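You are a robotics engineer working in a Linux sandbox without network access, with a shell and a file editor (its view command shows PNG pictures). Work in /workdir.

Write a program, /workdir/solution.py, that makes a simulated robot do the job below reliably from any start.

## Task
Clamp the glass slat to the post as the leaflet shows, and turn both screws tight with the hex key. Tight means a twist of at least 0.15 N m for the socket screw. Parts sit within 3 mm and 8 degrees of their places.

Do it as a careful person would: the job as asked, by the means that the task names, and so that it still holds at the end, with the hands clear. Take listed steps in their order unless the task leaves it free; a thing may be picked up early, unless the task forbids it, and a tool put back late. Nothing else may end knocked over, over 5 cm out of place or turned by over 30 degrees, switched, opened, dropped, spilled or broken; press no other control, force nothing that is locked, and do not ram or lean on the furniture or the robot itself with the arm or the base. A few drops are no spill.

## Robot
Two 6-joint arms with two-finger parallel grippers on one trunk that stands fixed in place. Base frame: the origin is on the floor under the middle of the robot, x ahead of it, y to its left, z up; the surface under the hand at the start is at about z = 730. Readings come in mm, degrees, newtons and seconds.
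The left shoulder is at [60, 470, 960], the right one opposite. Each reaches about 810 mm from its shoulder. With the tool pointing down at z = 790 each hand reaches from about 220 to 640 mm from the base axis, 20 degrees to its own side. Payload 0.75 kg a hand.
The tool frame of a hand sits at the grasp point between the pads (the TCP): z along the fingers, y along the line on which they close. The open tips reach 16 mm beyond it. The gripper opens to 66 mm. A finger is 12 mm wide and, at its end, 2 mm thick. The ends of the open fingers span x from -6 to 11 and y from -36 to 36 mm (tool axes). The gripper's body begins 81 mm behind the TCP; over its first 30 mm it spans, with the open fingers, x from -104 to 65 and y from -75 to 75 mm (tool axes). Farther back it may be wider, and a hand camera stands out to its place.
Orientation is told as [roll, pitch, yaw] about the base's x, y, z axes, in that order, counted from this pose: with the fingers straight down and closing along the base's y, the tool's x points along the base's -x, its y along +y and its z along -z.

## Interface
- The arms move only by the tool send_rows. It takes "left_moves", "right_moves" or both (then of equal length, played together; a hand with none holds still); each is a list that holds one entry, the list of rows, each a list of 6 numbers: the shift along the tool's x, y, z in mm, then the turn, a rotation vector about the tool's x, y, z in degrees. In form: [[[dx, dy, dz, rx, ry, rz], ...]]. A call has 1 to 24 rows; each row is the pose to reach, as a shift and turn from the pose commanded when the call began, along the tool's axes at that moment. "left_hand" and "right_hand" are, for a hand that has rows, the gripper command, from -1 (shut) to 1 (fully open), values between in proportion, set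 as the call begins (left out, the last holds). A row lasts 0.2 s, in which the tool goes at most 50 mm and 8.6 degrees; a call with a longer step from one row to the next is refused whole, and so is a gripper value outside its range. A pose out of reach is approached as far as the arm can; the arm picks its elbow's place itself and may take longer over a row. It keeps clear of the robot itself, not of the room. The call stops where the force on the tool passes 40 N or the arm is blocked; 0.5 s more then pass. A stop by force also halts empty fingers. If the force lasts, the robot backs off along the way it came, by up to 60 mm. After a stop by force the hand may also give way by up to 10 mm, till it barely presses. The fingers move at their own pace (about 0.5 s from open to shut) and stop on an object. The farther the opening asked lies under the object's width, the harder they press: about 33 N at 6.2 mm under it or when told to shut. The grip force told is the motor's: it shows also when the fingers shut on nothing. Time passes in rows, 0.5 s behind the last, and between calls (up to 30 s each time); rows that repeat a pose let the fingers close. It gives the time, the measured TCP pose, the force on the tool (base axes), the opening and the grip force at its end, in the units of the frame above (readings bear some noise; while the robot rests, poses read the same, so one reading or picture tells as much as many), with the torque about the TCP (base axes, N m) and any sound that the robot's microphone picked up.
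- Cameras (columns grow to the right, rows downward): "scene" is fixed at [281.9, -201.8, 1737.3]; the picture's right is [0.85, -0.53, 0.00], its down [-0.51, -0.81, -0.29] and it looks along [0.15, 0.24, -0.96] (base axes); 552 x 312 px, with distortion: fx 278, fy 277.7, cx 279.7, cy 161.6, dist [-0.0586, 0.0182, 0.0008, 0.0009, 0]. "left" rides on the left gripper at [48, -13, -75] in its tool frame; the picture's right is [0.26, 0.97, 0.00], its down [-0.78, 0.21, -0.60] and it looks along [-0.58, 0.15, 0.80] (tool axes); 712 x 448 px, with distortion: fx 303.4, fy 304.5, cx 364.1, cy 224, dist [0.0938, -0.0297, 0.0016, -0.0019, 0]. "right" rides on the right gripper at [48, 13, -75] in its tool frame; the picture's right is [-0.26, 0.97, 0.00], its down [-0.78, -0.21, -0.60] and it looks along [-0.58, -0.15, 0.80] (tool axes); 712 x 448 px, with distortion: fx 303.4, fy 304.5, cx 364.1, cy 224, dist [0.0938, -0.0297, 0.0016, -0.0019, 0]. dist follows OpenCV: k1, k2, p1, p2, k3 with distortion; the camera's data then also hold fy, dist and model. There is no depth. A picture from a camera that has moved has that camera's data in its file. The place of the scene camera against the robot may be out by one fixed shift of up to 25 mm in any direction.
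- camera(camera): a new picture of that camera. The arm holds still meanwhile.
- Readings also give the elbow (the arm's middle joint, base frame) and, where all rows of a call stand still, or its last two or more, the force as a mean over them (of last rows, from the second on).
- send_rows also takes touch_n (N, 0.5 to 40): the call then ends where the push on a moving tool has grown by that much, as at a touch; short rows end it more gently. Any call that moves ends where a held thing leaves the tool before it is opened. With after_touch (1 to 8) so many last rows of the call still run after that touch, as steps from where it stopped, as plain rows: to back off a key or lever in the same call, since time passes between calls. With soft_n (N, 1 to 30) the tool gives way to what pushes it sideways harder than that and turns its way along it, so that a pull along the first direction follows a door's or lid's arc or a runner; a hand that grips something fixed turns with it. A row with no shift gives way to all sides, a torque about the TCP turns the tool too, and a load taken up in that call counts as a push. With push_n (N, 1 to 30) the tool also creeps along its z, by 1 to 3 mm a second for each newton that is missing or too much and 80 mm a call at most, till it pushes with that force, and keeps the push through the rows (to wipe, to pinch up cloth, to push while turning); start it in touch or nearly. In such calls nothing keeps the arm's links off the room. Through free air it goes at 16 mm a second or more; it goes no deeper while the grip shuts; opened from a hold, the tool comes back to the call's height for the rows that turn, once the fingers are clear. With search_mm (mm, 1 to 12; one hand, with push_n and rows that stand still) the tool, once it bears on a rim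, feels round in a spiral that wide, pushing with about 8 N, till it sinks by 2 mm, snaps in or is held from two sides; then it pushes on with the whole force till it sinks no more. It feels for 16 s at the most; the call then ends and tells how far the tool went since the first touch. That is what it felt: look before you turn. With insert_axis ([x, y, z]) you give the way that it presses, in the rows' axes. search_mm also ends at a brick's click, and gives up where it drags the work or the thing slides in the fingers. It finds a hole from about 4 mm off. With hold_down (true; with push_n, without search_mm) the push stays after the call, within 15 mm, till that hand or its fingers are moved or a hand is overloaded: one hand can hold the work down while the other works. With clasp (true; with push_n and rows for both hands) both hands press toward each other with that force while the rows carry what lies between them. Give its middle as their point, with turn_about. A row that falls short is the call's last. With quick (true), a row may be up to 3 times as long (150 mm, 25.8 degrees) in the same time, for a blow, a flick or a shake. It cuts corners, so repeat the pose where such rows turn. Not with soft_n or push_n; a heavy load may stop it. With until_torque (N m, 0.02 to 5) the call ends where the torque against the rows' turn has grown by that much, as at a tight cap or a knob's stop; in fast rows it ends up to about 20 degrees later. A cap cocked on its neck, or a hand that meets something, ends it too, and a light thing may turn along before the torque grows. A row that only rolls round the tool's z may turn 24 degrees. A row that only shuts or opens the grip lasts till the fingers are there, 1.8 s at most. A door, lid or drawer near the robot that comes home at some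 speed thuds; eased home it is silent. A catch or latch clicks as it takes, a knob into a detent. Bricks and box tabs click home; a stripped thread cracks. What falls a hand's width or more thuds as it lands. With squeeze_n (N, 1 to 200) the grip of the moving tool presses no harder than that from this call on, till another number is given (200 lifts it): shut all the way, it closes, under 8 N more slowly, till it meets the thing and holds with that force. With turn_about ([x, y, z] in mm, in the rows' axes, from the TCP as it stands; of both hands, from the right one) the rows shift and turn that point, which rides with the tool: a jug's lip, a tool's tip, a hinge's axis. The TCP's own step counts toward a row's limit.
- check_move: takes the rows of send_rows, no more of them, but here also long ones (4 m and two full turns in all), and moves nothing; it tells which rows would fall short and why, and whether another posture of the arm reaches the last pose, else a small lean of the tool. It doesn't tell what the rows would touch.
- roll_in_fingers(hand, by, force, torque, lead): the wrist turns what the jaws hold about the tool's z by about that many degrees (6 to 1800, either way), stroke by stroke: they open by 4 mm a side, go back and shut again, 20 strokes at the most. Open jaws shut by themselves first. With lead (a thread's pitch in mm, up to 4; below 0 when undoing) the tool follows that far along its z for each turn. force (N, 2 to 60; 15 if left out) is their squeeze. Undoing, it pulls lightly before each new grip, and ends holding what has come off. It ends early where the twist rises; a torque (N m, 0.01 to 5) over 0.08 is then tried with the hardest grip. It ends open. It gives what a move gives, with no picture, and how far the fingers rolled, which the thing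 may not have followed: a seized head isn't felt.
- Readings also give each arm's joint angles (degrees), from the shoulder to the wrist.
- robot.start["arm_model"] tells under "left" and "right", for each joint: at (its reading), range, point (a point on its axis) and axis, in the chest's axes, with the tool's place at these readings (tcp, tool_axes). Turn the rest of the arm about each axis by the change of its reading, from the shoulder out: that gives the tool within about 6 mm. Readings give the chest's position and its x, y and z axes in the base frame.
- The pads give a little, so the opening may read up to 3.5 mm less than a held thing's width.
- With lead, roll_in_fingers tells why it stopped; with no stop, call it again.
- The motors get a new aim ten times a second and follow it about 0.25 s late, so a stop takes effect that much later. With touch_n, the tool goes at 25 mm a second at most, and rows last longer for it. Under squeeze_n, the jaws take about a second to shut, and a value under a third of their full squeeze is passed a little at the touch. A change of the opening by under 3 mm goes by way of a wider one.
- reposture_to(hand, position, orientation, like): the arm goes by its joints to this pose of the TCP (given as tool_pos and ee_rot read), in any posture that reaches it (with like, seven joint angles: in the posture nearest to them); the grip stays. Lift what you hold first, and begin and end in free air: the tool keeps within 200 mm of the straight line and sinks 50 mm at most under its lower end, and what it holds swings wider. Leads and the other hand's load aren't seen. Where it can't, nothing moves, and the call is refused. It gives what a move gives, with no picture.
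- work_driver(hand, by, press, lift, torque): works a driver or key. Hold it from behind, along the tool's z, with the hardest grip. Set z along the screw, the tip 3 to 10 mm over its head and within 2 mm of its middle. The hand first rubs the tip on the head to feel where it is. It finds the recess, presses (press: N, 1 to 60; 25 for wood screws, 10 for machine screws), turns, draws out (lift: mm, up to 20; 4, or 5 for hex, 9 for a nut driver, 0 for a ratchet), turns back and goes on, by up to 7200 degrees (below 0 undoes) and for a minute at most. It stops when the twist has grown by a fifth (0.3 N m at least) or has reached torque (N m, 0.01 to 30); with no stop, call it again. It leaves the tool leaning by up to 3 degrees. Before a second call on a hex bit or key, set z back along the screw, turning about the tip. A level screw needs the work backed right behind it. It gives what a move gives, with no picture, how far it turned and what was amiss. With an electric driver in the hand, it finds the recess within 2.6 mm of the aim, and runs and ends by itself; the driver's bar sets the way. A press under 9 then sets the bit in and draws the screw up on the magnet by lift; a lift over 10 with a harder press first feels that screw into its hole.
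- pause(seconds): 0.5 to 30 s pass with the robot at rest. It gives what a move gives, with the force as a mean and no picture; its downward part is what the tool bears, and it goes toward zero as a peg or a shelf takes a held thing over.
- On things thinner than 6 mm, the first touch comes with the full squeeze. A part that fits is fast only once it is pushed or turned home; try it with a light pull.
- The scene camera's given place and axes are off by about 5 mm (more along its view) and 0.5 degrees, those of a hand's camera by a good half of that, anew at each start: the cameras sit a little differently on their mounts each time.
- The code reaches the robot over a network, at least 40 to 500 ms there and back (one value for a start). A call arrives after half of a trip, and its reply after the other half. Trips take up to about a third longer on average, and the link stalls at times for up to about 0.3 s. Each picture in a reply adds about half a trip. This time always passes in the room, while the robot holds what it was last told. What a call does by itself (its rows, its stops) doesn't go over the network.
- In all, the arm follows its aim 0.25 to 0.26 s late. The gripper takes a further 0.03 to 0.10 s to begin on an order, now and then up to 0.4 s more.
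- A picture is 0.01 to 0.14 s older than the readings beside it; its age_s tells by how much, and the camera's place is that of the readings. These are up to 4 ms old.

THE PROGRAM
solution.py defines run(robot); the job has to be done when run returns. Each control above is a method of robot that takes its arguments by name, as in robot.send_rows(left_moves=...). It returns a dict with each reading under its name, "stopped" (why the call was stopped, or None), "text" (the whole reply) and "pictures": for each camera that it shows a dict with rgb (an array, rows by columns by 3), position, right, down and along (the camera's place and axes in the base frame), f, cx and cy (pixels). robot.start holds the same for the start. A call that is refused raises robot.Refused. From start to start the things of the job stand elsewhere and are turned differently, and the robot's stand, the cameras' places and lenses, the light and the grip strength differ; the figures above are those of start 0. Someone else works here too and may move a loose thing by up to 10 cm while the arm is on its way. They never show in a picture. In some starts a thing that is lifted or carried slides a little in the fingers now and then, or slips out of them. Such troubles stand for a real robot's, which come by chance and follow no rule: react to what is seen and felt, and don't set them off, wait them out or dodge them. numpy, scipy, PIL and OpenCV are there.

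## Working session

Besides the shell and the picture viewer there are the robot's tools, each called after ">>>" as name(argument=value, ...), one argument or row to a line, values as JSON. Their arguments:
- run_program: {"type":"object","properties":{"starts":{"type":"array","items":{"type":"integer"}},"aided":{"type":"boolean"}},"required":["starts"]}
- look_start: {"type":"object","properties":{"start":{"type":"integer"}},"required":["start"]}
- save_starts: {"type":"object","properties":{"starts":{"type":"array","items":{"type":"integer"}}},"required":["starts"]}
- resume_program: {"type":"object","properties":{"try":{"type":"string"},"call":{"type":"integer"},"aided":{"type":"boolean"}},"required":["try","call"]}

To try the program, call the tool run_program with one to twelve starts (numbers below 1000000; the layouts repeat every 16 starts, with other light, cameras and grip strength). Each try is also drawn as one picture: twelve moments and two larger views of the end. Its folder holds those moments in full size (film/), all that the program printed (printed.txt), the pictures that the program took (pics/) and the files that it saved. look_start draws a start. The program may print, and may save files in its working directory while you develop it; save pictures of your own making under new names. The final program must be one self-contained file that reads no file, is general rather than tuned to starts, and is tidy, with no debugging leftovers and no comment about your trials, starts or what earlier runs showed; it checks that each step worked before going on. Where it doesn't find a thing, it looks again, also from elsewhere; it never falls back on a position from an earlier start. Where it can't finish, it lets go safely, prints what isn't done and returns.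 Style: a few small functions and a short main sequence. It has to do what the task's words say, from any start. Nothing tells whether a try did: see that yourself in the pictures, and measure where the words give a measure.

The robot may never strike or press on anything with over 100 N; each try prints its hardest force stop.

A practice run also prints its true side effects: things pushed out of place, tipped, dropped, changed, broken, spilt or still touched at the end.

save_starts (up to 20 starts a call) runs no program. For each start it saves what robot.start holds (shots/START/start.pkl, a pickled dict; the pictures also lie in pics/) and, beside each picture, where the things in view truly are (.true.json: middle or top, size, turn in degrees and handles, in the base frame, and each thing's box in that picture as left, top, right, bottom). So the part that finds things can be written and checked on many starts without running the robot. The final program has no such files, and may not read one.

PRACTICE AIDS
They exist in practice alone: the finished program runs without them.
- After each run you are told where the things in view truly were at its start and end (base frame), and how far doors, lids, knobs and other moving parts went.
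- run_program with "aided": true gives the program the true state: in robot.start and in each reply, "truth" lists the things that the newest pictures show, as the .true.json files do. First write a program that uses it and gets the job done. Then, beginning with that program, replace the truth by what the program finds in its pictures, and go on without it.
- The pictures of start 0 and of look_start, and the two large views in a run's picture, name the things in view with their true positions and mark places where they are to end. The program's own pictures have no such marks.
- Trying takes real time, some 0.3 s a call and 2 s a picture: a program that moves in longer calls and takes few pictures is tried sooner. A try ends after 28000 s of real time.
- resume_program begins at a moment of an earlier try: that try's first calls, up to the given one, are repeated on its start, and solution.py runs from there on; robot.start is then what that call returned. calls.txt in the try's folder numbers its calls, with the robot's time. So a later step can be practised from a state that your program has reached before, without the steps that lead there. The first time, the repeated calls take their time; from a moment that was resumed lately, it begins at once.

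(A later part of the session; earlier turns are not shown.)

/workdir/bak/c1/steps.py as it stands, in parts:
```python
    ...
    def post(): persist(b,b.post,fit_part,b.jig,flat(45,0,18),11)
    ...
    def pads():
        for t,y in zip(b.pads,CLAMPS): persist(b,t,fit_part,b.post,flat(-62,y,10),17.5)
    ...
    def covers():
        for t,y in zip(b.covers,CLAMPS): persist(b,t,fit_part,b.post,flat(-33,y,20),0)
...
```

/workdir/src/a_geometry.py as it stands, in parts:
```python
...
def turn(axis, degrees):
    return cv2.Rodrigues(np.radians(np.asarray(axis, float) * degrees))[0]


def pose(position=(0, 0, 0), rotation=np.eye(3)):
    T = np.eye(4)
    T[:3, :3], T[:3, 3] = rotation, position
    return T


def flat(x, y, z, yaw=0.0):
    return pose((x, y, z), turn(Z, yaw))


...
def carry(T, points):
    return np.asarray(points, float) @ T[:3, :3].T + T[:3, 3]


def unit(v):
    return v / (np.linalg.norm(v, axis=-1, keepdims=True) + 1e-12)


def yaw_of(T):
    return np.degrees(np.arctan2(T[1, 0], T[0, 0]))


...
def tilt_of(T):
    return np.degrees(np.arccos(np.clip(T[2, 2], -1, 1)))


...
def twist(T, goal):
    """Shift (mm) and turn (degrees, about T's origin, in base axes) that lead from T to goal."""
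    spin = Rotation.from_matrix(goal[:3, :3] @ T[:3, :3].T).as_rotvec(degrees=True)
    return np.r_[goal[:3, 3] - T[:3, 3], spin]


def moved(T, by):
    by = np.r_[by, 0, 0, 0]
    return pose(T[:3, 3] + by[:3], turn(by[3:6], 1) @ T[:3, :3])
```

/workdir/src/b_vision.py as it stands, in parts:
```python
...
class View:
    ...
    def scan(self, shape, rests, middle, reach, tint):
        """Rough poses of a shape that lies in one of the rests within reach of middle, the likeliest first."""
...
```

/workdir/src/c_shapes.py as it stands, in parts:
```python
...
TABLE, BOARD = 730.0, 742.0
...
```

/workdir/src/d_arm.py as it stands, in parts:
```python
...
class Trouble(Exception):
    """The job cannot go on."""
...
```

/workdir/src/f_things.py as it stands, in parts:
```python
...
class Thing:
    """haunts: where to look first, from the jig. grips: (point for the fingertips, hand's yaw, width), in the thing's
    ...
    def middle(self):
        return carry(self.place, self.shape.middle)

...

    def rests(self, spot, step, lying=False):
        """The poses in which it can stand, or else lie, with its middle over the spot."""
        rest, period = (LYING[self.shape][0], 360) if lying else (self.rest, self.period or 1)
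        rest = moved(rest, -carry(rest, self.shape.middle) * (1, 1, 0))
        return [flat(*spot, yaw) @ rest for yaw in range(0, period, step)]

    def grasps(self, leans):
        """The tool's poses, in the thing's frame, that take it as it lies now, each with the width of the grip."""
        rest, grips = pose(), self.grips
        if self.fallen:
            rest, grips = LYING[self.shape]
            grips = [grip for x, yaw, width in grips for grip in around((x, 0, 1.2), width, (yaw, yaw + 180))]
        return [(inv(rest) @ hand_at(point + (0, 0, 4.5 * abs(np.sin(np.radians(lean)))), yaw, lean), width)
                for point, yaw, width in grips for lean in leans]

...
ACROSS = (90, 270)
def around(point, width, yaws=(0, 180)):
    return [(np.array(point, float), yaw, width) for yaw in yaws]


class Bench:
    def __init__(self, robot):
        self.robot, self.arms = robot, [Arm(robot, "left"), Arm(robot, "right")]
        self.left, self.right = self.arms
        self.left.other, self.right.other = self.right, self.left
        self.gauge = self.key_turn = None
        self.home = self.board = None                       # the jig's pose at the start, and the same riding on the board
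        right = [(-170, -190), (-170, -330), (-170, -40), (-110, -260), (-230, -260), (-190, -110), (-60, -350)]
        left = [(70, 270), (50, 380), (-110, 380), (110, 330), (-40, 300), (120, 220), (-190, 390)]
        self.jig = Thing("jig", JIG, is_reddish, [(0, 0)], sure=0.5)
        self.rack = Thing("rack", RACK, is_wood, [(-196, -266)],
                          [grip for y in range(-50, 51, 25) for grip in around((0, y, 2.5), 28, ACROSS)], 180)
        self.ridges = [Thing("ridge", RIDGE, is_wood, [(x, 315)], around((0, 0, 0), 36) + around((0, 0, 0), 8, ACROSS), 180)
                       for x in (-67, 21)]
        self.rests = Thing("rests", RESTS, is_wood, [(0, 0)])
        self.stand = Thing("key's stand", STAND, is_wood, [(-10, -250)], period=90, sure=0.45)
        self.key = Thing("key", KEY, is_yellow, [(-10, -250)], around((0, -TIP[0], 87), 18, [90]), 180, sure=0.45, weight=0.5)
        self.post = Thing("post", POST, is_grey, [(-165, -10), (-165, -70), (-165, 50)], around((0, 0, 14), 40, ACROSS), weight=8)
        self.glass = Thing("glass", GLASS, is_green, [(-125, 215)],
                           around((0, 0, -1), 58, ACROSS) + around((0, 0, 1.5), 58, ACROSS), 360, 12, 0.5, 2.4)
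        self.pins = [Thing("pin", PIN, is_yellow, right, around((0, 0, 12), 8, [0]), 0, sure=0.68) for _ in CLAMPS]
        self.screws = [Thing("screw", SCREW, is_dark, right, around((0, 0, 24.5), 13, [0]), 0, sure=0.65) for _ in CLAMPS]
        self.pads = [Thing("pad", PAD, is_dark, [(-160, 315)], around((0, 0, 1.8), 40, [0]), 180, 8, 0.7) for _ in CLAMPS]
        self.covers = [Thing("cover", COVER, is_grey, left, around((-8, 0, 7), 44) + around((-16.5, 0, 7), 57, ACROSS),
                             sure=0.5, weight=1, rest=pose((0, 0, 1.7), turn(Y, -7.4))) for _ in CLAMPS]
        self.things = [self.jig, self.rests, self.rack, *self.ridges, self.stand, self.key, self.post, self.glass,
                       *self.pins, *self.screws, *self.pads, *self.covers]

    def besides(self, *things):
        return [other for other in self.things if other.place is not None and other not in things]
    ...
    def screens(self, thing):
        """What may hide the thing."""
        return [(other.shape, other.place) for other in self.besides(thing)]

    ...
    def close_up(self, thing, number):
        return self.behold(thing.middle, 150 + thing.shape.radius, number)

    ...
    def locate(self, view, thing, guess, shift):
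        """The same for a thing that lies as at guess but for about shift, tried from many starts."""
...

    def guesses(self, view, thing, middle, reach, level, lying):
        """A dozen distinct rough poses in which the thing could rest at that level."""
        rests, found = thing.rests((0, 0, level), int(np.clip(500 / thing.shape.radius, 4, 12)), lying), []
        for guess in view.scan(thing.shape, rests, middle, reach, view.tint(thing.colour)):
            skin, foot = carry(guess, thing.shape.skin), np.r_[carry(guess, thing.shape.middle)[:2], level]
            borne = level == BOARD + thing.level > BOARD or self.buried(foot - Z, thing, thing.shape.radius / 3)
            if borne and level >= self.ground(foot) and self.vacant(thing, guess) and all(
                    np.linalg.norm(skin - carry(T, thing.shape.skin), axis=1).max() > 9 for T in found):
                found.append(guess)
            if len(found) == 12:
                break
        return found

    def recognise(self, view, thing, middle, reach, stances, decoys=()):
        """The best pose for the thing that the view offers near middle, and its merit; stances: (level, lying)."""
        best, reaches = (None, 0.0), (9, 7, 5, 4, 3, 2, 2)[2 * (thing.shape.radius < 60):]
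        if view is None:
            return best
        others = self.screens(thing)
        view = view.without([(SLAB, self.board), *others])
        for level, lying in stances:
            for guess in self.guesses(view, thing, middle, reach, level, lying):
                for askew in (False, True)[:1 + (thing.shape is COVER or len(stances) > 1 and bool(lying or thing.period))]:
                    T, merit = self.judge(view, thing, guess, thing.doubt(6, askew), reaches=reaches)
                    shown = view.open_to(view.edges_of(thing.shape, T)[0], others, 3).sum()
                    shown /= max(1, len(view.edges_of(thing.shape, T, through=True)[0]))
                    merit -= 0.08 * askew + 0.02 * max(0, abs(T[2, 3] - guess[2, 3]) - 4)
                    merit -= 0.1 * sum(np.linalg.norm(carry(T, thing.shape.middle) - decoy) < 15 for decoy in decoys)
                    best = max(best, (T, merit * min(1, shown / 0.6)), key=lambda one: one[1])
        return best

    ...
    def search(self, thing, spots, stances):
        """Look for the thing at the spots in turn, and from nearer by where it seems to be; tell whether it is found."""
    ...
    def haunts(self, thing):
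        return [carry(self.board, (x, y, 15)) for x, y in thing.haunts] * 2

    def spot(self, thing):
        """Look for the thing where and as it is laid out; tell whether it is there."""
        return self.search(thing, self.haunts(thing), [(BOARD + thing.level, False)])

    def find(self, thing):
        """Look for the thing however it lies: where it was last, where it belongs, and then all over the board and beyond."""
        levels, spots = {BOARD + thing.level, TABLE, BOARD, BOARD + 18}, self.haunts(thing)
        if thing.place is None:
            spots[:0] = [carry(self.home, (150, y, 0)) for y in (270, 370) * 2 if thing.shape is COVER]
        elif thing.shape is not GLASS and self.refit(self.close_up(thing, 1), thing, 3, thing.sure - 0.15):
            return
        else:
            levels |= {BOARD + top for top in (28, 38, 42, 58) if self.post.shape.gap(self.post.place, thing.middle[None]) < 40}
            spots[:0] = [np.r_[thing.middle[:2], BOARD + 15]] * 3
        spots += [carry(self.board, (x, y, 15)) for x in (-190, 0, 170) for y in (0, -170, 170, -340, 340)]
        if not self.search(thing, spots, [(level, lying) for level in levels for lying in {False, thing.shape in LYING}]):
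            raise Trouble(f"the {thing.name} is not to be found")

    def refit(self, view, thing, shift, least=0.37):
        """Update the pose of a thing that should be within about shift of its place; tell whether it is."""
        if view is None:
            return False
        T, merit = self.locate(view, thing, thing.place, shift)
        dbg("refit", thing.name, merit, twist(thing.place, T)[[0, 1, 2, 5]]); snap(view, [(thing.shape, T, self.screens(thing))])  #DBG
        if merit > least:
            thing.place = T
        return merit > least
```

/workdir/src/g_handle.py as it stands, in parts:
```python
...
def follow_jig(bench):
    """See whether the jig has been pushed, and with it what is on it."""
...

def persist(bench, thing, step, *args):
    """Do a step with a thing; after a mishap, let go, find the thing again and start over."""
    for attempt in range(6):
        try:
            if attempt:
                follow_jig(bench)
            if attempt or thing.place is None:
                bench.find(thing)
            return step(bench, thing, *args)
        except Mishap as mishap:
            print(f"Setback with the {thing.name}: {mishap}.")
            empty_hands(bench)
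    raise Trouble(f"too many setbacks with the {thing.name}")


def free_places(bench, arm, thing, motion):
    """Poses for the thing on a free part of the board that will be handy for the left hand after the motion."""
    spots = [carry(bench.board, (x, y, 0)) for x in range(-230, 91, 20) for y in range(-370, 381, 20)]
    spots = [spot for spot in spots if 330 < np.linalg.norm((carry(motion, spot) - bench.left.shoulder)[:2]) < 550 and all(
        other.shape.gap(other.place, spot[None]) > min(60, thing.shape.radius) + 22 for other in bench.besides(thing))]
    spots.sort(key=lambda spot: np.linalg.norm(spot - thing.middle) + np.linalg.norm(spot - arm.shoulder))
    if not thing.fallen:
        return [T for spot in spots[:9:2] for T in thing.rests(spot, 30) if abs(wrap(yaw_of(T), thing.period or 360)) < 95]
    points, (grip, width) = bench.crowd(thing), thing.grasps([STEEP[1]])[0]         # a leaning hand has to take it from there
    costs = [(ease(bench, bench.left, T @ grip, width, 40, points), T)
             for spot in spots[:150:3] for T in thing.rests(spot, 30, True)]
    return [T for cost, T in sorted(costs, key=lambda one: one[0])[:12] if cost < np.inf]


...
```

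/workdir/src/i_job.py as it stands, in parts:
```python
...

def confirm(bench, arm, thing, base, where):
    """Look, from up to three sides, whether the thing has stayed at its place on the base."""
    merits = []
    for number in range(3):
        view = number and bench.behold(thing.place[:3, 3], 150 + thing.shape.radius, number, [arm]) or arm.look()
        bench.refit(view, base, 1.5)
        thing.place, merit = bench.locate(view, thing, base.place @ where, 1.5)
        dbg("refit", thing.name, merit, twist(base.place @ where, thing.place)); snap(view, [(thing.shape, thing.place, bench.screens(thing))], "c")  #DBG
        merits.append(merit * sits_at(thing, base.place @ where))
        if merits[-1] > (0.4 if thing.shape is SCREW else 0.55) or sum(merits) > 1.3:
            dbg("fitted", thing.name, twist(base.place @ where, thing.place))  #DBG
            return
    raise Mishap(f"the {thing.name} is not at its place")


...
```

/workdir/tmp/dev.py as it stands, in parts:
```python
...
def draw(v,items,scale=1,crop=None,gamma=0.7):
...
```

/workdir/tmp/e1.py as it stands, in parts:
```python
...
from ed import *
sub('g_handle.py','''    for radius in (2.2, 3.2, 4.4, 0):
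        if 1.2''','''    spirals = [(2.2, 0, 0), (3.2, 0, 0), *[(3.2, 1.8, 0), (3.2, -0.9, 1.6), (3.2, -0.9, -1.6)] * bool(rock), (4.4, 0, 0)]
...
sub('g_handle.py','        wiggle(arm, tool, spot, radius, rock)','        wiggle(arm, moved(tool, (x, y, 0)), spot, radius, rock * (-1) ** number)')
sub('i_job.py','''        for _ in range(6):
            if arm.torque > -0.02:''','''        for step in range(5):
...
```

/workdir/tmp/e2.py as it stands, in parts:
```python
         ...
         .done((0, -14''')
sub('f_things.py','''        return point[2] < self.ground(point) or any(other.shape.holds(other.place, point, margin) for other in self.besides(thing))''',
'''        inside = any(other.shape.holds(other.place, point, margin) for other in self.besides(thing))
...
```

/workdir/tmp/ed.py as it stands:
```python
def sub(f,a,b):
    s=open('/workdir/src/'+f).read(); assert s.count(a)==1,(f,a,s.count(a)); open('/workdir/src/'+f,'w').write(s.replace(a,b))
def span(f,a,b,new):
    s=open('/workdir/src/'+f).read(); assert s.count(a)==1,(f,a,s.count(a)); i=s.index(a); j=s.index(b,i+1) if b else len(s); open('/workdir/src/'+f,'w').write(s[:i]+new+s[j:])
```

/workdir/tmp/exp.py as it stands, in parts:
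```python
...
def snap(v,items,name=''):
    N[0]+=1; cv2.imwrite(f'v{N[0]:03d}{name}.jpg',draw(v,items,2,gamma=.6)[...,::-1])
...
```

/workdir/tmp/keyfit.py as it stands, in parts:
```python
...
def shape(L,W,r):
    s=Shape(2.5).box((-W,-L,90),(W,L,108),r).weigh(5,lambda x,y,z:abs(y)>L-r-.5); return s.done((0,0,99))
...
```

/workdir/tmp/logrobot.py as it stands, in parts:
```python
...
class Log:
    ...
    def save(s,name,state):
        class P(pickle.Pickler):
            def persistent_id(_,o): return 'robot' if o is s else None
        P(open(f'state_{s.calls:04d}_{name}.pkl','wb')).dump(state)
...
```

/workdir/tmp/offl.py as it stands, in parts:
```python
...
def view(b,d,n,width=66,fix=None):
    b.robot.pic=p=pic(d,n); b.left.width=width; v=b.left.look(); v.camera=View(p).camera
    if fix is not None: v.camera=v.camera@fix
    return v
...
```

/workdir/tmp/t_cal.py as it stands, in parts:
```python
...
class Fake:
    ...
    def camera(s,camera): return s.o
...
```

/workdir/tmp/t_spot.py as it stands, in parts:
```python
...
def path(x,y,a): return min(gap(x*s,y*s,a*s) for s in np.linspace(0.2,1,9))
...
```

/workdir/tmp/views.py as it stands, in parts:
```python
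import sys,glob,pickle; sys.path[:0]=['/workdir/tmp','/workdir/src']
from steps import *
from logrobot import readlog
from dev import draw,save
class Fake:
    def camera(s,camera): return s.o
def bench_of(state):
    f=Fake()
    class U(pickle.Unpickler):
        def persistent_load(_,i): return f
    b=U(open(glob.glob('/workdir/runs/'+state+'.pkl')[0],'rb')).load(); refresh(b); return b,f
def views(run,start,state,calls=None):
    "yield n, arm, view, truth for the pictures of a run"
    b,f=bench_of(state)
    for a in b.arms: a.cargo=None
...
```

```bash
cd /workdir && grep -n "def pose" -A6 src/a_geometry.py; grep -n "rests(\|\.search(\|recognise(\|guesses(\|arm.span\|follow_jig" src/*.py tmp/dry.py | cut -c1-150; python3 - <<'E'
import sys; sys.path[:0]=['/workdir/tmp']
from ed import *
span('f_things.py','    def rests(self, spot, step, lying=False):','    def grasps(','''    def rests(self, spot, step, way="upright"):
        """The poses in which it can rest that way (upright, lying or leaning) with its middle over the spot."""
        rests = [LYING[self.shape][0] if way == "lying" else self.rest]
        if way == "leaning":
            rests = [pose(0 * Z, turn(axis, angle)) for axis in (X, Y) for angle in (22, 44, -22, -44)[:self.period // 90]]
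            rests = [moved(T, -carry(T, self.shape.points).min(0) * Z) for T in rests]
        yaws = range(0, self.period or 1 if way == "upright" else 360, step)
        return [flat(*spot, yaw) @ moved(T, -carry(T, self.shape.middle) * (1, 1, 0)) for T in rests for yaw in yaws]

''')
sub('f_things.py','def guesses(self, view, thing, middle, reach, level, lying):','def guesses(self, view, thing, middle, reach, level, way):')
sub('f_things.py','4, 12)), lying), []','4, 12)), way), []')
sub('f_things.py','stances: (level, lying)."""','stances: (level, way)."""')
sub('f_things.py','''        for level, lying in stances:
            for guess in self.guesses(view, thing, middle, reach, level, lying):
                for askew in (False, True)[:1 + (thing.shape is COVER or len(stances) > 1 and bool(lying or thing.period))]:
''','''        for level, way in stances:
            uneven = thing.shape is COVER or len(stances) > 1 and (way == "lying" or thing.period > 0)
            for guess in self.guesses(view, thing, middle, reach, level, way):
                for askew in [False] * (way != "leaning") + [True] * uneven:
''')
sub('f_things.py','[(BOARD + thing.level, False)])','[(BOARD + thing.level, "upright")])')
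sub('g_handle.py','thing.rests(spot, 30, True)','thing.rests(spot, 30, "lying")')
E
cat > tmp/lean.py <<'E'
from views import *
import time
CASES=[(53,83,'053_start83/state_0346_pins',lambda b:b.pads[0],(368,370,372,374),(482,266,776)),
(52,1067,'052_start1067/state_0372_glass',lambda b:b.covers[0],range(395,406),(571,503,767)),
(52,1095,'052_start1095/state_0435_glass',lambda b:b.covers[0],range(461,472),(569,530,759))]
if __name__=='__main__':
  for run,start,st,get,calls,c in CASES:
    for n,b,a,v,tr in views(run,start,st,calls):
        th=get(b); t=time.time()
        T,m=b.recognise(v,th,np.array(c)+(20,-25,0),100,[(l,'leaning') for l in (BOARD,BOARD+18)])
        print(start,n,'%.2f'%m,T is not None and (carry(T,th.shape.middle)-c,round(yaw_of(T)),round(tilt_of(T)),T[:3,2]),'%.1fs'%(time.time()-t))
E
python3 tmp/lean.py
```

```text
26:def pose(position=(0, 0, 0), rotation=np.eye(3)):
27-    T = np.eye(4)
28-    T[:3, :3], T[:3, 3] = rotation, position
29-    return T
30-
31-
32-def flat(x, y, z, yaw=0.0):
src/f_things.py:38:    def rests(self, spot, step, lying=False):
src/f_things.py:210:    def guesses(self, view, thing, middle, reach, level, lying):
src/f_things.py:212:        rests, found = thing.rests((0, 0, level), int(np.clip(500 / thing.shape.radius, 4, 12)), lying), []
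src/f_things.py:223:    def recognise(self, view, thing, middle, reach, stances, decoys=()):
src/f_things.py:231:            for guess in self.guesses(view, thing, middle, reach, level, lying):
src/f_things.py:254:            T, merit = self.recognise(far, thing, spot, 150, stances, decoys)
src/f_things.py:260:                closer, merit = self.recognise(near, thing, thing.middle, 0 if thing.period == 0 else 60, stances)
src/f_things.py:273:        return self.search(thing, self.haunts(thing), [(BOARD + thing.level, False)])
src/f_things.py:286:        if not self.search(thing, spots, [(level, lying) for level in levels for lying in {False, thing.shape in LYING}]):
src/g_handle.py:70:    arm.span = arm.width
src/g_handle.py:122:    if arm.width < arm.span - 3:
src/g_handle.py:320:                if arm.cargo and arm.cargo.origin is not None and arm.width > arm.span - 3 and attempt < 3:
src/g_handle.py:327:def follow_jig(bench):
src/g_handle.py:343:                follow_jig(bench)
src/g_handle.py:360:        return [T for spot in spots[:9:2] for T in thing.rests(spot, 30) if abs(wrap(yaw_of(T), thing.period or 360)) < 95]
src/g_handle.py:363:             for spot in spots[:150:3] for T in thing.rests(spot, 30, True)]
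src/h_board.py:43:        if rest < 1 or any(arm.width < arm.span - 3 for arm in arms):Traceback (most recent call last):
  File "/workdir/tmp/lean.py", line 8, in <module>
    for n,b,a,v,tr in views(run,start,st,calls):
                      ~~~~~^^^^^^^^^^^^^^^^^^^^
  File "/workdir/tmp/views.py", line 14, in views
    b,f=bench_of(state)
        ~~~~~~~~^^^^^^^
  File "/workdir/tmp/views.py", line 11, in bench_of
    b=U(open(glob.glob('/workdir/runs/'+state+'.pkl')[0],'rb')).load(); refresh(b); return b,f
             ~~~~~~~~~~~~~~~~~~~~~~~~~~~~~~~~~~~~~~~~^^^
IndexError: list index out of range
```

```bash
cd /workdir && ls runs/053_start83/ | grep pins; sed -i 's/state_0346_pins/state_*_pins/' tmp/lean.py; python3 tmp/lean.py
```

```text
state_0348_pins.pkl
83 368 0.67 (array([ 2.37,  4.93, -0.36]), -1, 43, array([-0.07, -0.68,  0.73])) 6.0s
83 370 0.72 (array([ 3.96,  5.04, -1.41]), -1, 42, array([-0.01, -0.67,  0.74])) 5.6s
83 372 0.62 (array([ 3.45,  5.02, -0.45]), -1, 42, array([-0.01, -0.67,  0.74])) 6.5s
83 374 0.72 (array([3.25, 6.01, 0.33]), 0, 42, array([-0.  , -0.68,  0.74])) 5.3s
1067 395 0.55 (array([39.69, 14.21, 12.84]), -94, 49, array([ 0.76, -0.  ,  0.65])) 7.0s
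1067 397 0.24 (array([11.24, -6.15, -6.77]), -178, 20, array([-0.34,  0.06,  0.94])) 6.8s
1067 399 0.63 (array([53.51, 29.59,  3.07]), 13, 46, array([ 0.72, -0.02,  0.7 ])) 7.2s
1067 401 0.37 (array([36.45,  4.61, 19.69]), -180, 37, array([-0.56, -0.23,  0.79])) 7.4s
1067 403 0.46 (array([60.38, 61.2 ,  4.14]), -11, 46, array([0.72, 0.02, 0.69])) 6.8s
1067 405 0.54 (array([12.77, 32.79,  7.3 ]), -85, 17, array([-0.04,  0.3 ,  0.95])) 3.8s
1095 461 0.58 (array([ 9.92,  2.84, -2.8 ]), -164, 25, array([0.02, 0.43, 0.9 ])) 6.8s
1095 463 0.58 (array([ 7.73,  0.18, -2.46]), -164, 25, array([0.01, 0.42, 0.91])) 6.6s
1095 465 0.50 (array([55.64, 63.59,  9.56]), 6, 47, array([ 0.74, -0.01,  0.68])) 6.9s
1095 467 0.56 (array([ 8.43,  0.53, -2.8 ]), -164, 25, array([0.  , 0.43, 0.9 ])) 7.0s
1095 469 0.54 (array([ 9.59,  0.34, -0.37]), -161, 23, array([-0.1 ,  0.37,  0.92])) 7.5s
1095 471 0.53 (array([ 9.15,  1.06, -0.69]), -161, 19, array([-0.08,  0.32,  0.94])) 6.7s
```

```bash
cd /workdir && cat > tmp/lean2.py <<'E'
from lean import *
ims=[]
for (run,start,st,get,calls,c),ns in zip(CASES[1:],((395,397,399,405),(461,465))):
    for n,b,a,v,tr in views(run,start,st,ns):
        th=get(b); print([x.place is not None and x.middle for x in b.covers],[(t['centre'],t['tilt']) for t in tr if 'cover' in t['name']])
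        T,m=b.recognise(v,th,np.array(c)+(20,-25,0),100,[(l,'leaning') for l in (BOARD,BOARD+18)])
        ims.append(draw(v,[(th.shape,T)])[::-1,::-1])
save(ims)
E
python3 tmp/lean2.py; sed -n '/^COVER\|def cover/,/^$/p' src/c_shapes.py; grep -n "def is_grey" -A3 src/*.py
```

```text
[array([622.85, 657.03, 750.34]), array([582.53, 542.84, 750.57])] [([571.0, 503.0, 767.0], 41), ([578.0, 556.0, 751.0], 7)]
[array([622.85, 657.03, 750.34]), array([582.53, 542.84, 750.57])] [([571.0, 503.0, 767.0], 41), ([578.0, 556.0, 751.0], 7)]
[array([622.85, 657.03, 750.34]), array([582.53, 542.84, 750.57])] [([571.0, 503.0, 767.0], 41), ([578.0, 556.0, 751.0], 7)]
[array([622.85, 657.03, 750.34]), array([582.53, 542.84, 750.57])] [([571.0, 503.0, 767.0], 41), ([578.0, 556.0, 751.0], 7)]
[array([597. , 596.3, 751.7]), array([360.91, 757.52, 750.76])] [([569.0, 530.0, 759.0], 24), ([356.0, 759.0, 751.0], 7)]
[array([597. , 596.3, 751.7]), array([360.91, 757.52, 750.76])] [([569.0, 530.0, 759.0], 24), ([356.0, 759.0, 751.0], 7)]
COVER = (Shape(2.5).box((-13, -22, 0), (12, 22, 20), 0.3).box((-45, -22, 9.7), (-13, 22, 20), 0.3)
         .box((-44, -20, 4.3), (-14, 20, 9.7), weight=0.7).ring((0, 0, 20), 4.45, weight=2)
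         .weigh(0.15, lambda x, y, z: (abs(x + 13) < 0.5) & (z > 9.5))
         .done((0, -14, 20), (0, 14, 20), (-30, -12, 20), (-30, 12, 20)))
PAD = (Shape(2.5).box((-14.82, -19.82, 0.1), (14.82, 19.82, 5.9)).ring((0, 0, 5.9), 4.8)
       .done((-9, -13, 6), (9, -13, 6), (-9, 13, 6), (9, 13, 6)))
GLASS = (Shape(4).box((-29, -105, 0), (29, 105, 8)).ring((14.5, -62, 8), 5, weight=2).ring((14.5, 62, 8), 5, weight=2)
         .done(*[(x, y, 8) for x in (-20, 20) for y in (-95, -30, 30, 95)]))
PIN = (Shape(1.5).rod(1.2, 23.8, 3.9).ring((0, 0, 25), 2.85, outer=True, count=12).ring((0, 0, 1), 3.9, -Z, True)
       .core(1.5, 24.5, 2.6).done(*[(0, 0, z) for z in (4, 10, 16, 22)]))
SCREW = (Shape(1.5).rod(1, 26, 3.9).rod(26, 34, 6.4).ring((0, 0, 34), 6.3, outer=True)
         .ring((0, 0, 0.8), 3.55, -Z, True).core(1.5, 26.3, 2.6).core(26.3, 33.7, 5.6)
         .done((0, 0, 4), (0, 0, 12), (0, 0, 20), (3, 3, 30), (-3, -3, 30)))
HELD_SCREW = (Shape(1.5, 90).rod(1, 26, 3.9).rod(26, 34, 6.4).ring((0, 0, 34), 6.4, outer=True)     # with what shows from near by
              .ring((0, 0, 34), 3.3, weight=2, count=12).ring((0, 0, 26.2), 6.4, -Z, True).ring((0, 0, 0.8), 3.55, -Z, True)
              .core(1.5, 26.3, 2.6).core(26.3, 33.7, 5.8, 4.4, 2.4))
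KEY = (Shape(2.5).box((-9, -38, 90), (9, 38, 108), 5.5).rod(0, 90, 3.2).weigh(5, lambda x, y, z: abs(y) > 32.2)
       .done((0, -28, 99), (0, 0, 99), (0, 28, 99)))
SHAFT = Shape(2).rod(0, 82, 3.2).done((0, 0, 40))
STAND = Shape(3).box((-18, -18, 0), (18, 18, 45)).done((-10, -10, 45), (10, 10, 45), (0, 0, 20))
RIDGE = Shape(2).box((-3.9, -17.8, 0), (3.9, 17.8, 4)).done((0, -10, 4), (0, 0, 4), (0, 10, 4))
RACK = Shape(4).box((-14, -65, 0), (14, 65, 11))
for hole in HOLES:
    RACK.ring((0, hole, 11), 4.5, count=12)
RACK.done((0, -58, 11), (0, -30, 11), (0, 0, 11), (0, 30, 11), (0, 58, 11))
RESTS = (Shape(4).box((-201, 195, 0), (-189, 235, 12)).box((-61, 195, 0), (-49, 235, 12))       # of the glass and the pads
         .box((-204, 301, 0), (-186, 329, 7.9)).box((-134, 301, 0), (-116, 329, 7.9)).done((0, 0, 0)))
SLAB = Shape(5).box((-270, -430, -12), (130, 430, 0))
LYING = {PIN: (pose((0, 0, 4), turn(Y, -90)), [(-18, 0, 8), (-12.5, 0, 8)]),       # fallen over: pose, grips (x, yaw, width)
         SCREW: (pose((0, 0, 3.3), turn(Y, -83)), [(-26.3, 0, 13), (-13, 0, 8)]),
         KEY: (pose((0, 0, 3), turn(Y, -86.5)), [(-56, 0, 6.5), (-99, 90, 18)])}

src/c_shapes.py:105:def is_grey(red, green, blue):
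src/c_shapes.py-106-    return (red < 1.5 * blue) & (green < 1.15 * red)
```

View /workdir/tmp/a.png

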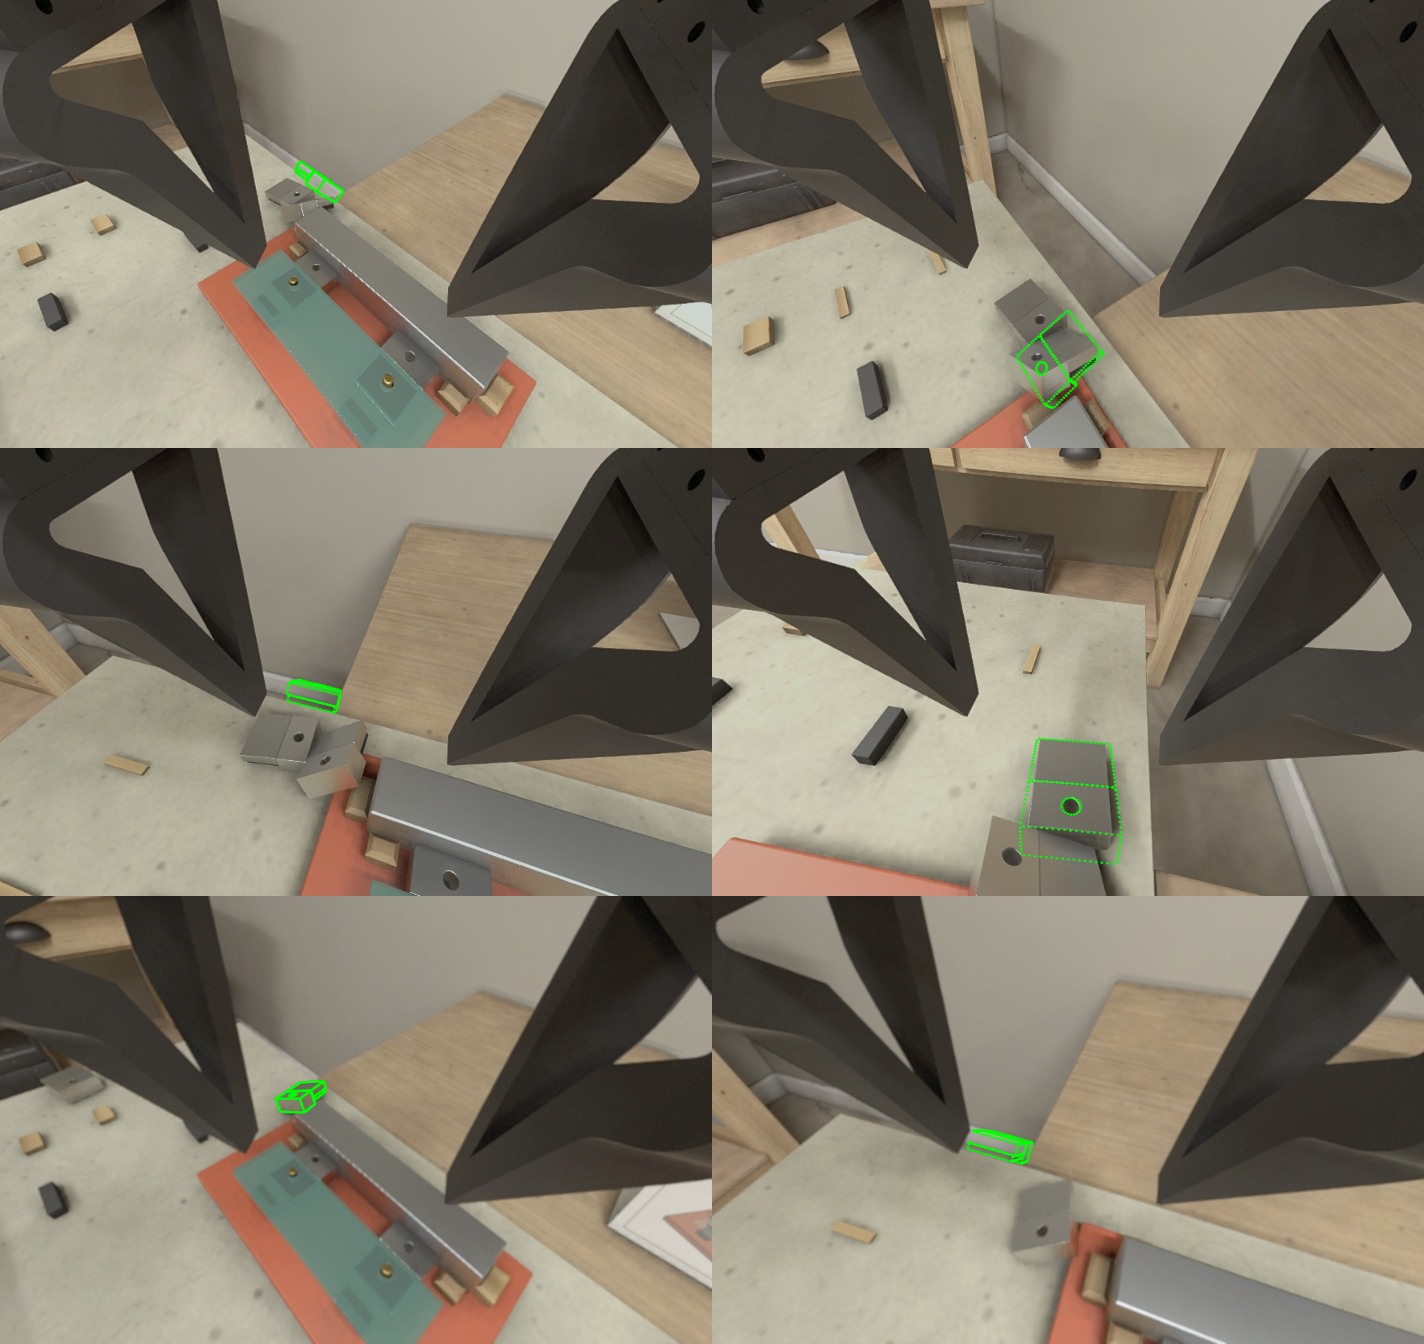

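```bash
cd /workdir && python3 - <<'E'
import sys; sys.path[:0]=['/workdir/tmp']
from ed import *
sub('f_things.py','''[pose(0 * Z, turn(axis, angle)) for axis in (X, Y) for angle in (22, 44, -22, -44)[:self.period // 90]]''',
'''[pose(0 * Z, turn(X, tilt) @ turn(Z, side)) for tilt in (22, 44) for side in range(0, self.period, 45)]''')
sub('f_things.py','''        for guess in view.scan(thing.shape, rests,''','''        if way == "leaning":                                # seen edge on, it would match any pair of lines
            rests = [T for T in rests if T[:3, 2] @ unit(view.camera[:3, 3] - middle) > 0.4]
        for guess in view.scan(thing.shape, rests,''')
span('f_things.py','    def find(self, thing):',None,'''    def find(self, thing):
        """Look for the thing however it lies: where it was last, where it belongs, and then all over the board and beyond."""
        levels = {BOARD + thing.level, TABLE, BOARD, BOARD + 18}
        if thing.place is None:
            near = [carry(self.home, (150, y, 0)) for y in (270, 370) * 2 if thing.shape is COVER]
        elif thing.shape is not GLASS and self.refit(self.close_up(thing, 1), thing, 3, thing.sure - 0.15):
            return
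        else:
            levels |= {BOARD + top for top in (28, 38, 42, 58) if self.post.shape.gap(self.post.place, thing.middle[None]) < 40}
            near = [np.r_[thing.middle[:2], BOARD + 15]] * 3
        far = self.haunts(thing) + [carry(self.board, (x, y, 15)) for x in (-190, 0, 170) for y in (0, -170, 170, -340, 340)]
        level = [(height, way) for height in levels for way in ("upright", "lying")[:1 + (thing.shape in LYING)]]
        leaning = [(BOARD, "leaning"), (BOARD + 18, "leaning")]
        may_lean = thing.origin is not None and thing.shape not in LYING
        if not (self.search(thing, near, level) or self.search(thing, near * may_lean, leaning) or self.search(thing, far, level)):
            raise Trouble(f"the {thing.name} is not to be found")

    def refit(self, view, thing, shift, least=0.37):
        """Update the pose of a thing that should be within about shift of its place; tell whether it is."""
        if view is None:
            return False
        T, merit = self.locate(view, thing, thing.place, shift)
        dbg("refit", thing.name, merit, twist(thing.place, T)[[0, 1, 2, 5]]); snap(view, [(thing.shape, T, self.screens(thing))])  #DBG
        if merit > least:
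            if thing is self.post and thing in self.work:
                self.take_along(thing, thing.place, T)
            thing.place = T
        return merit > least

    def take_along(self, leader, before, after):
        """Note that the rest of the work has moved with the leader."""
        motion = flat(*after[:2, 3], 0, yaw_of(after)) @ inv(flat(*before[:2, 3], 0, yaw_of(before)))
        for thing in self.work - {leader}:
            thing.place = motion @ thing.place
''')
sub('f_things.py','''                       *self.pins, *self.screws, *self.pads, *self.covers]
''','''                       *self.pins, *self.screws, *self.pads, *self.covers]
        self.work = {self.jig}                              # and what has been fitted on it
''')
sub('f_things.py','''        self.pads = [Thing("pad", PAD, is_dark, [(-160, 315)], around((0, 0, 1.8), 40, [0]), 180, 8, 0.7) for _ in CLAMPS]
''','''        self.pads = [Thing("pad", PAD, is_dark, [(-160, 315)], around((0, 0, 1.8), 40, [0]) + around((0, 9, 0), 30, ACROSS),
                           180, 8, 0.7) for _ in CLAMPS]
''')
span('g_handle.py','def follow_jig(bench):','def persist(','''def follow_jig(bench):
    """See whether the jig has been pushed, and with it what is on it."""
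    before = bench.jig.place
    bench.find(bench.jig)
    bench.take_along(bench.jig, before, bench.jig.place)


''')
sub('i_job.py','''    confirm(bench, arm, thing, base, where)


def stow''','''    confirm(bench, arm, thing, base, where)
    if base in bench.work:
        bench.work.add(thing)


def stow''')
E
grep -n "misses" src/*.py | cut -c1-120; cat src/h_board.py; cat tmp/dry.py
```

```text
src/e_bench.py:65:            slopes, misses = [np.diag(1 / usual)], [-values / usual]
src/e_bench.py:74:                misses.append(miss / noise)
src/e_bench.py:75:            values = values + np.linalg.lstsq(np.vstack(slopes), np.concatenate(misses), rcond=None)[0
src/f_things.py:15:        self.misses = 0                                     # how often a grip on it has failed
src/h_board.py:24:                    cost = ease(bench, arm, hold.place @ grip, width, 18, points) + lean - width / 2 +
src/h_board.py:31:    misses = np.array([arm.miss(goal)[:3] for arm, goal in zip(arms, goals)]) * (1, 1, 0)
src/h_board.py:33:    return misses - np.outer((misses - misses.mean(0)) @ apart, apart)
src/h_board.py:41:        misses, pulls = shortfalls(arms, ends), [arm.load @ apart for arm in arms]
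src/h_board.py:42:        rest, most = misses.mean(0) @ way, 0.42 * arms[1].squeeze
src/h_board.py:47:        dbg("slide", *misses, [arm.load for arm in arms], [arm.width for arm in arms], [arm.force for 
src/h_board.py:49:        goals = [moved(end, share * miss - arm.miss(end)[:3] * (1, 1, 0)) for arm, end, miss in zip(ar
src/h_board.py:81:        way[0].misses += 1
src/h_board.py:84:        way[0].misses -= 1
src/i_job.py:25:    misses = [carry(T, thing.shape.skin) - carry(goal, thing.shape.skin) for T in thing.turned(thing.pla
src/i_job.py:26:    return any(np.hypot(*miss[:, :2].T).max() < 6 and abs(miss[:, 2].mean()) < 2.5 for miss in misses)
from g_handle import *

# ---------------------------------------------------------------- sliding the board


def station(bench):
    """The jig's pose, with the least slide of the board, at which the left hand reaches all from straight above."""
    for y in range(250, 420, 5):
        goal = flat(502, y, BOARD)
        if bench.left.strain(hand_at(carry(goal @ inv(bench.board), bench.stand.place[:3, 3]) + (0, 0, 138), 0)) < -12:
            return goal
    raise Trouble("there is no place for the board within reach")


def board_hold(bench, arm, holds, motion):
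    """The handiest (fixed part of the board, grip, width) by which to make the motion, or None."""
    options = [(np.inf, None)]
    for hold in holds:
        points = bench.crowd(hold)
        for point, yaw, width in hold.grips:
            for lean in (0, 10, 20):
                grip = hand_at(point, yaw, lean)
                if arm.strain(motion @ hold.place @ grip) < -5:
                    cost = ease(bench, arm, hold.place @ grip, width, 18, points) + lean - width / 2 + 40 * hold.misses
                    options.append((cost, (hold, grip, width)))
    return min(options, key=lambda one: one[0])[1]


def shortfalls(arms, goals):
    """The level shifts of both hands, at the distance that the board keeps them, that best meet their goals."""
    misses = np.array([arm.miss(goal)[:3] for arm, goal in zip(arms, goals)]) * (1, 1, 0)
    apart = unit((goals[0] - goals[1])[:3, 3] * (1, 1, 0))
    return misses - np.outer((misses - misses.mean(0)) @ apart, apart)


def haul(arms, ends):
    """Pull both hands, which hold the board, to their ends, too gently to tip the pins that stand on it."""
    way, apart = unit(shortfalls(arms, ends).sum(0)), unit((ends[0] - ends[1])[:3, 3] * (1, 1, 0))
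    arms[0].load, arms[1].load = 10 * way - 3 * Z, 13 * way
    for stretch in (30, 60, *[105] * 9):
        misses, pulls = shortfalls(arms, ends), [arm.load @ apart for arm in arms]
        rest, most = misses.mean(0) @ way, 0.42 * arms[1].squeeze
        if rest < 1 or any(arm.width < arm.span - 3 for arm in arms):
            return
        for arm in arms:                                    # the right hand pulls by friction alone
            arm.load = arm.load + arm.sign * (pulls[1] - np.clip(0.55 * sum(pulls), -most, most)) * apart
        dbg("slide", *misses, [arm.load for arm in arms], [arm.width for arm in arms], [arm.force for arm in arms], most)  #DBG
        share = min(stretch, rest - 20) / rest if rest > 40 else 1
        goals = [moved(end, share * miss - arm.miss(end)[:3] * (1, 1, 0)) for arm, end, miss in zip(arms, ends, misses)]
        try:
            drive({arm: arm.route(goal, pace=5) for arm, goal in zip(arms, goals)}, pace=6)
        except Mishap:
            continue
        for arm, miss, press in zip(arms, shortfalls(arms, goals), (5, 2)):
            arm.load = arm.load + 0.6 * miss + 0.6 * (arm.force[2] - press) * Z


def legs(bench, motion):
    """The motion in stages: a short one gets a run-up, and the board first draws back from under a cover on its edge."""
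    start, end = bench.jig.place[:3, 3], (motion @ bench.jig.place)[:3, 3]
    if np.linalg.norm(end - start) < 30:
        return [flat(0, 40 * np.sign(150 - end[1]), 0) @ motion, motion]
    if end[0] < start[0] - 30 and any(cover.place is None or carry(inv(bench.board), cover.middle)[0] > 122
                                      for cover in bench.covers):
        return [flat(end[0] - start[0], 0, 0), motion]
    return [motion]


def between_hands(bench):
    """A level frame midway between the fingertips of both hands."""
    left, right = (carry(arm.tool, TIP) for arm in bench.arms)
    return flat(*(left + right)[:2] / 2, 0, bearing(right, left))


def drag_board(bench, motion):
    """Take hold of the board with both hands and move it so."""
    for arm, holds in zip(bench.arms, (bench.ridges, [bench.rack])):
        way = board_hold(bench, arm, holds, motion)
        if way is None:
            raise Trouble(f"the {arm.side} hand finds no hold on the board")
        way[0].misses += 1
        reach_for(bench, arm, *way)
        close_on(arm, way[0], way[2])
        way[0].misses -= 1
    before, places = between_hands(bench), [arm.cargo.place for arm in bench.arms]
    for ends in [[leg @ arm.tool for arm in bench.arms] for leg in legs(bench, motion)]:
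        haul(bench.arms, ends)
    motion = between_hands(bench) @ inv(before)
    bench.shift(motion)
    for arm, place in zip(bench.arms, places):
        arm.hold(arm.cargo, motion @ place)


def slide_board(bench, goal, leeway):
    """Slide the board, with all that is on it, until the jig is within leeway of goal."""
    for attempt in range(5):
        with suppress(Mishap):
            if attempt:
                bench.find(bench.rack)
            drag_board(bench, goal @ inv(bench.jig.place))
        empty_hands(bench)
        reckoned = bench.jig.place
        for number in (0, 1):
            if not bench.refit(bench.behold(bench.jig.place[:3, 3], 280, number), bench.jig, 4):
                bench.find(bench.jig)
        bench.shift(bench.jig.place @ inv(reckoned), bench.jig)
        dbg("slid", twist(bench.jig.place, goal))  #DBG
        if np.linalg.norm(twist(bench.jig.place, goal) * (1, 1, 0, 0, 0, 2)) < leeway:
            return
    if np.linalg.norm(twist(bench.jig.place, goal)[:2]) > 20:
        raise Trouble("the board does not slide")


def bring_near(bench):
    """Clear a hold on the board of covers, and slide the board before the left arm."""
    goal = station(bench)
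    motion = goal @ inv(bench.jig.place)
    covers = [cover for cover in bench.covers if cover.place is not None]
    for cover in sorted(covers, key=lambda cover: np.linalg.norm((cover.place - bench.ridges[0].place)[:3, 3])):
        if not board_hold(bench, bench.left, bench.ridges, motion):
            persist(bench, cover, relocate, motion)
    slide_board(bench, goal, 14)
    bench.gauge.jigs.append(bench.jig.place)
    bench.gauge.look_round(bench.left, Gauge.NEAR)
    dbg("regauged", twist(bench.jig.place, bench.gauge.jigs[-1]), twist(bench.home, bench.gauge.jigs[0]), bench.left.error)  #DBG
    bench.shift(bench.gauge.jigs[-1] @ inv(bench.jig.place))
    bench.home = bench.gauge.jigs[0]


def slide_home(bench):
    slide_board(bench, bench.home, 3)
    for arm in bench.arms:
        bench.park(arm)
import sys,pickle,time; sys.path[:0]=['/workdir/tmp','/workdir/src']
from layouts import truth
from i_job import *
import g_handle,h_board,i_job
np.set_printoptions(suppress=True,precision=0,linewidth=200)
class R: pass
def make(s):
    r=R(); r.start=pickle.load(open(f'/workdir/shots/{s}/start.pkl','rb')); b=Bench(r); T=truth(s)
    by=lambda n:[t for t in T if n in t['name']]
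    j=by('jig')[0]; b.home=b.board=b.jig.place=flat(*j['centre'][:2],BOARD,j['yaw']+90)
    for t in (*b.ridges,b.rack,b.stand,b.rests): t.place=b.board@flat(*t.haunts[0],0)
    k=by('hex key')[0]; b.key.place=flat(*k['centre'][:2],BOARD,k['yaw']+90)
    p=by('clamp post')[0]; b.post.place=flat(*p['centre'][:2],BOARD,p['yaw']+90)@flat(29,0,0)
    g=by('glass')[0]; b.glass.place=flat(*g['centre'][:2],BOARD+12,g['yaw']+90)
    for th,t in zip(b.pins,by('safety pin')): th.place=flat(*t['centre'][:2],BOARD)
    for th,t in zip(b.screws,by('screw')): th.place=flat(*t['centre'][:2],BOARD)
    for th,t in zip(b.pads,by('rubber pad')): th.place=flat(*t['centre'][:2],BOARD+8,t['yaw']+90)
    for th,t in zip(b.covers,by('cover')): th.place=flat(*t['centre'][:2],t['centre'][2]-9,t['yaw']+90)@flat(16.5,0,0)@th.rest
    b.gauge=R(); b.gauge.jigs=[b.home]; b.gauge.look_round=lambda *a:0; b.surveyed=True
    return b
def lean(grip): return round(tilt_of(grip@pose((0,0,0),DOWN)))
if __name__=='__main__':
  def take(b,arm,th,grip,w,*a): out.append(f'take({arm.side[0]},{th.name},{th.place[:2,3]},lean {lean(grip)} w{w})'); arm.cargo=th
  def set_down(b,arm,goal): out.append(f'->{goal[:2,3]}'); arm.cargo.place=goal; arm.cargo=None
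  g_handle.take=take; g_handle.set_down=set_down
  def slide_board(b,goal,l):
    m=goal@inv(b.jig.place)
    for arm,holds in zip(b.arms,(b.ridges,[b.rack])):
        w=board_hold(b,arm,holds,m); out.append(f'{arm.side[0]}:{w and lean(w[1])}')
    b.shift(m); out.append(f'jig{goal[:2,3]}')
  h_board.slide_board=slide_board
  for s in map(int,sys.argv[1:]):
    b=make(s); out=[]; t0=time.time()
    if any(t.place is None for t in b.things): print(s,'missing',[t.name for t in b.things if t.place is None]); continue
    try:
        for sc,h in zip(b.screws,HOLES):
            way=plan(b,b.right,sc,sc.turned(b.rack.place@flat(0,h,0))); out.append('stow:%s'%(way and lean(way[1])))
            if way: sc.place=way[2]
        bring_near(b)
        for c in b.covers:
            if b.ground(c.place[:3,3])==TABLE and b.ground(carry(c.place,c.shape.middle))==TABLE: c.place[2,3]=TABLE+1.7
        for what,f,th,*a in steps(b)[4:14]:
            _,base,where,mouth=a if len(a)==4 else (0,a[1],pose(),20)
            way=plan(b,b.left,th,th.turned(base.place@where))
            if way is None: relocate(b,th); way=plan(b,b.left,th,th.turned(base.place@where))
            if way is None: out.append('NONE:'+th.name+str(th.place[:2,3])); th.place=base.place@where
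            else:
                if lean(way[1]): out.append(f'{th.name}:{lean(way[1])}')
                th.place=way[2]
        way=plan(b,b.left,b.key,[b.screws[0].place@flat(0,0,34,y) for y in range(0,360,15)],[0]); out.append('key' if way else 'NOKEY')
        slide_board(b,b.home,5)
    except Trouble as e: out.append('TROUBLE '+str(e))
    print(s,*out,round(time.time()-t0,1),flush=True)
```

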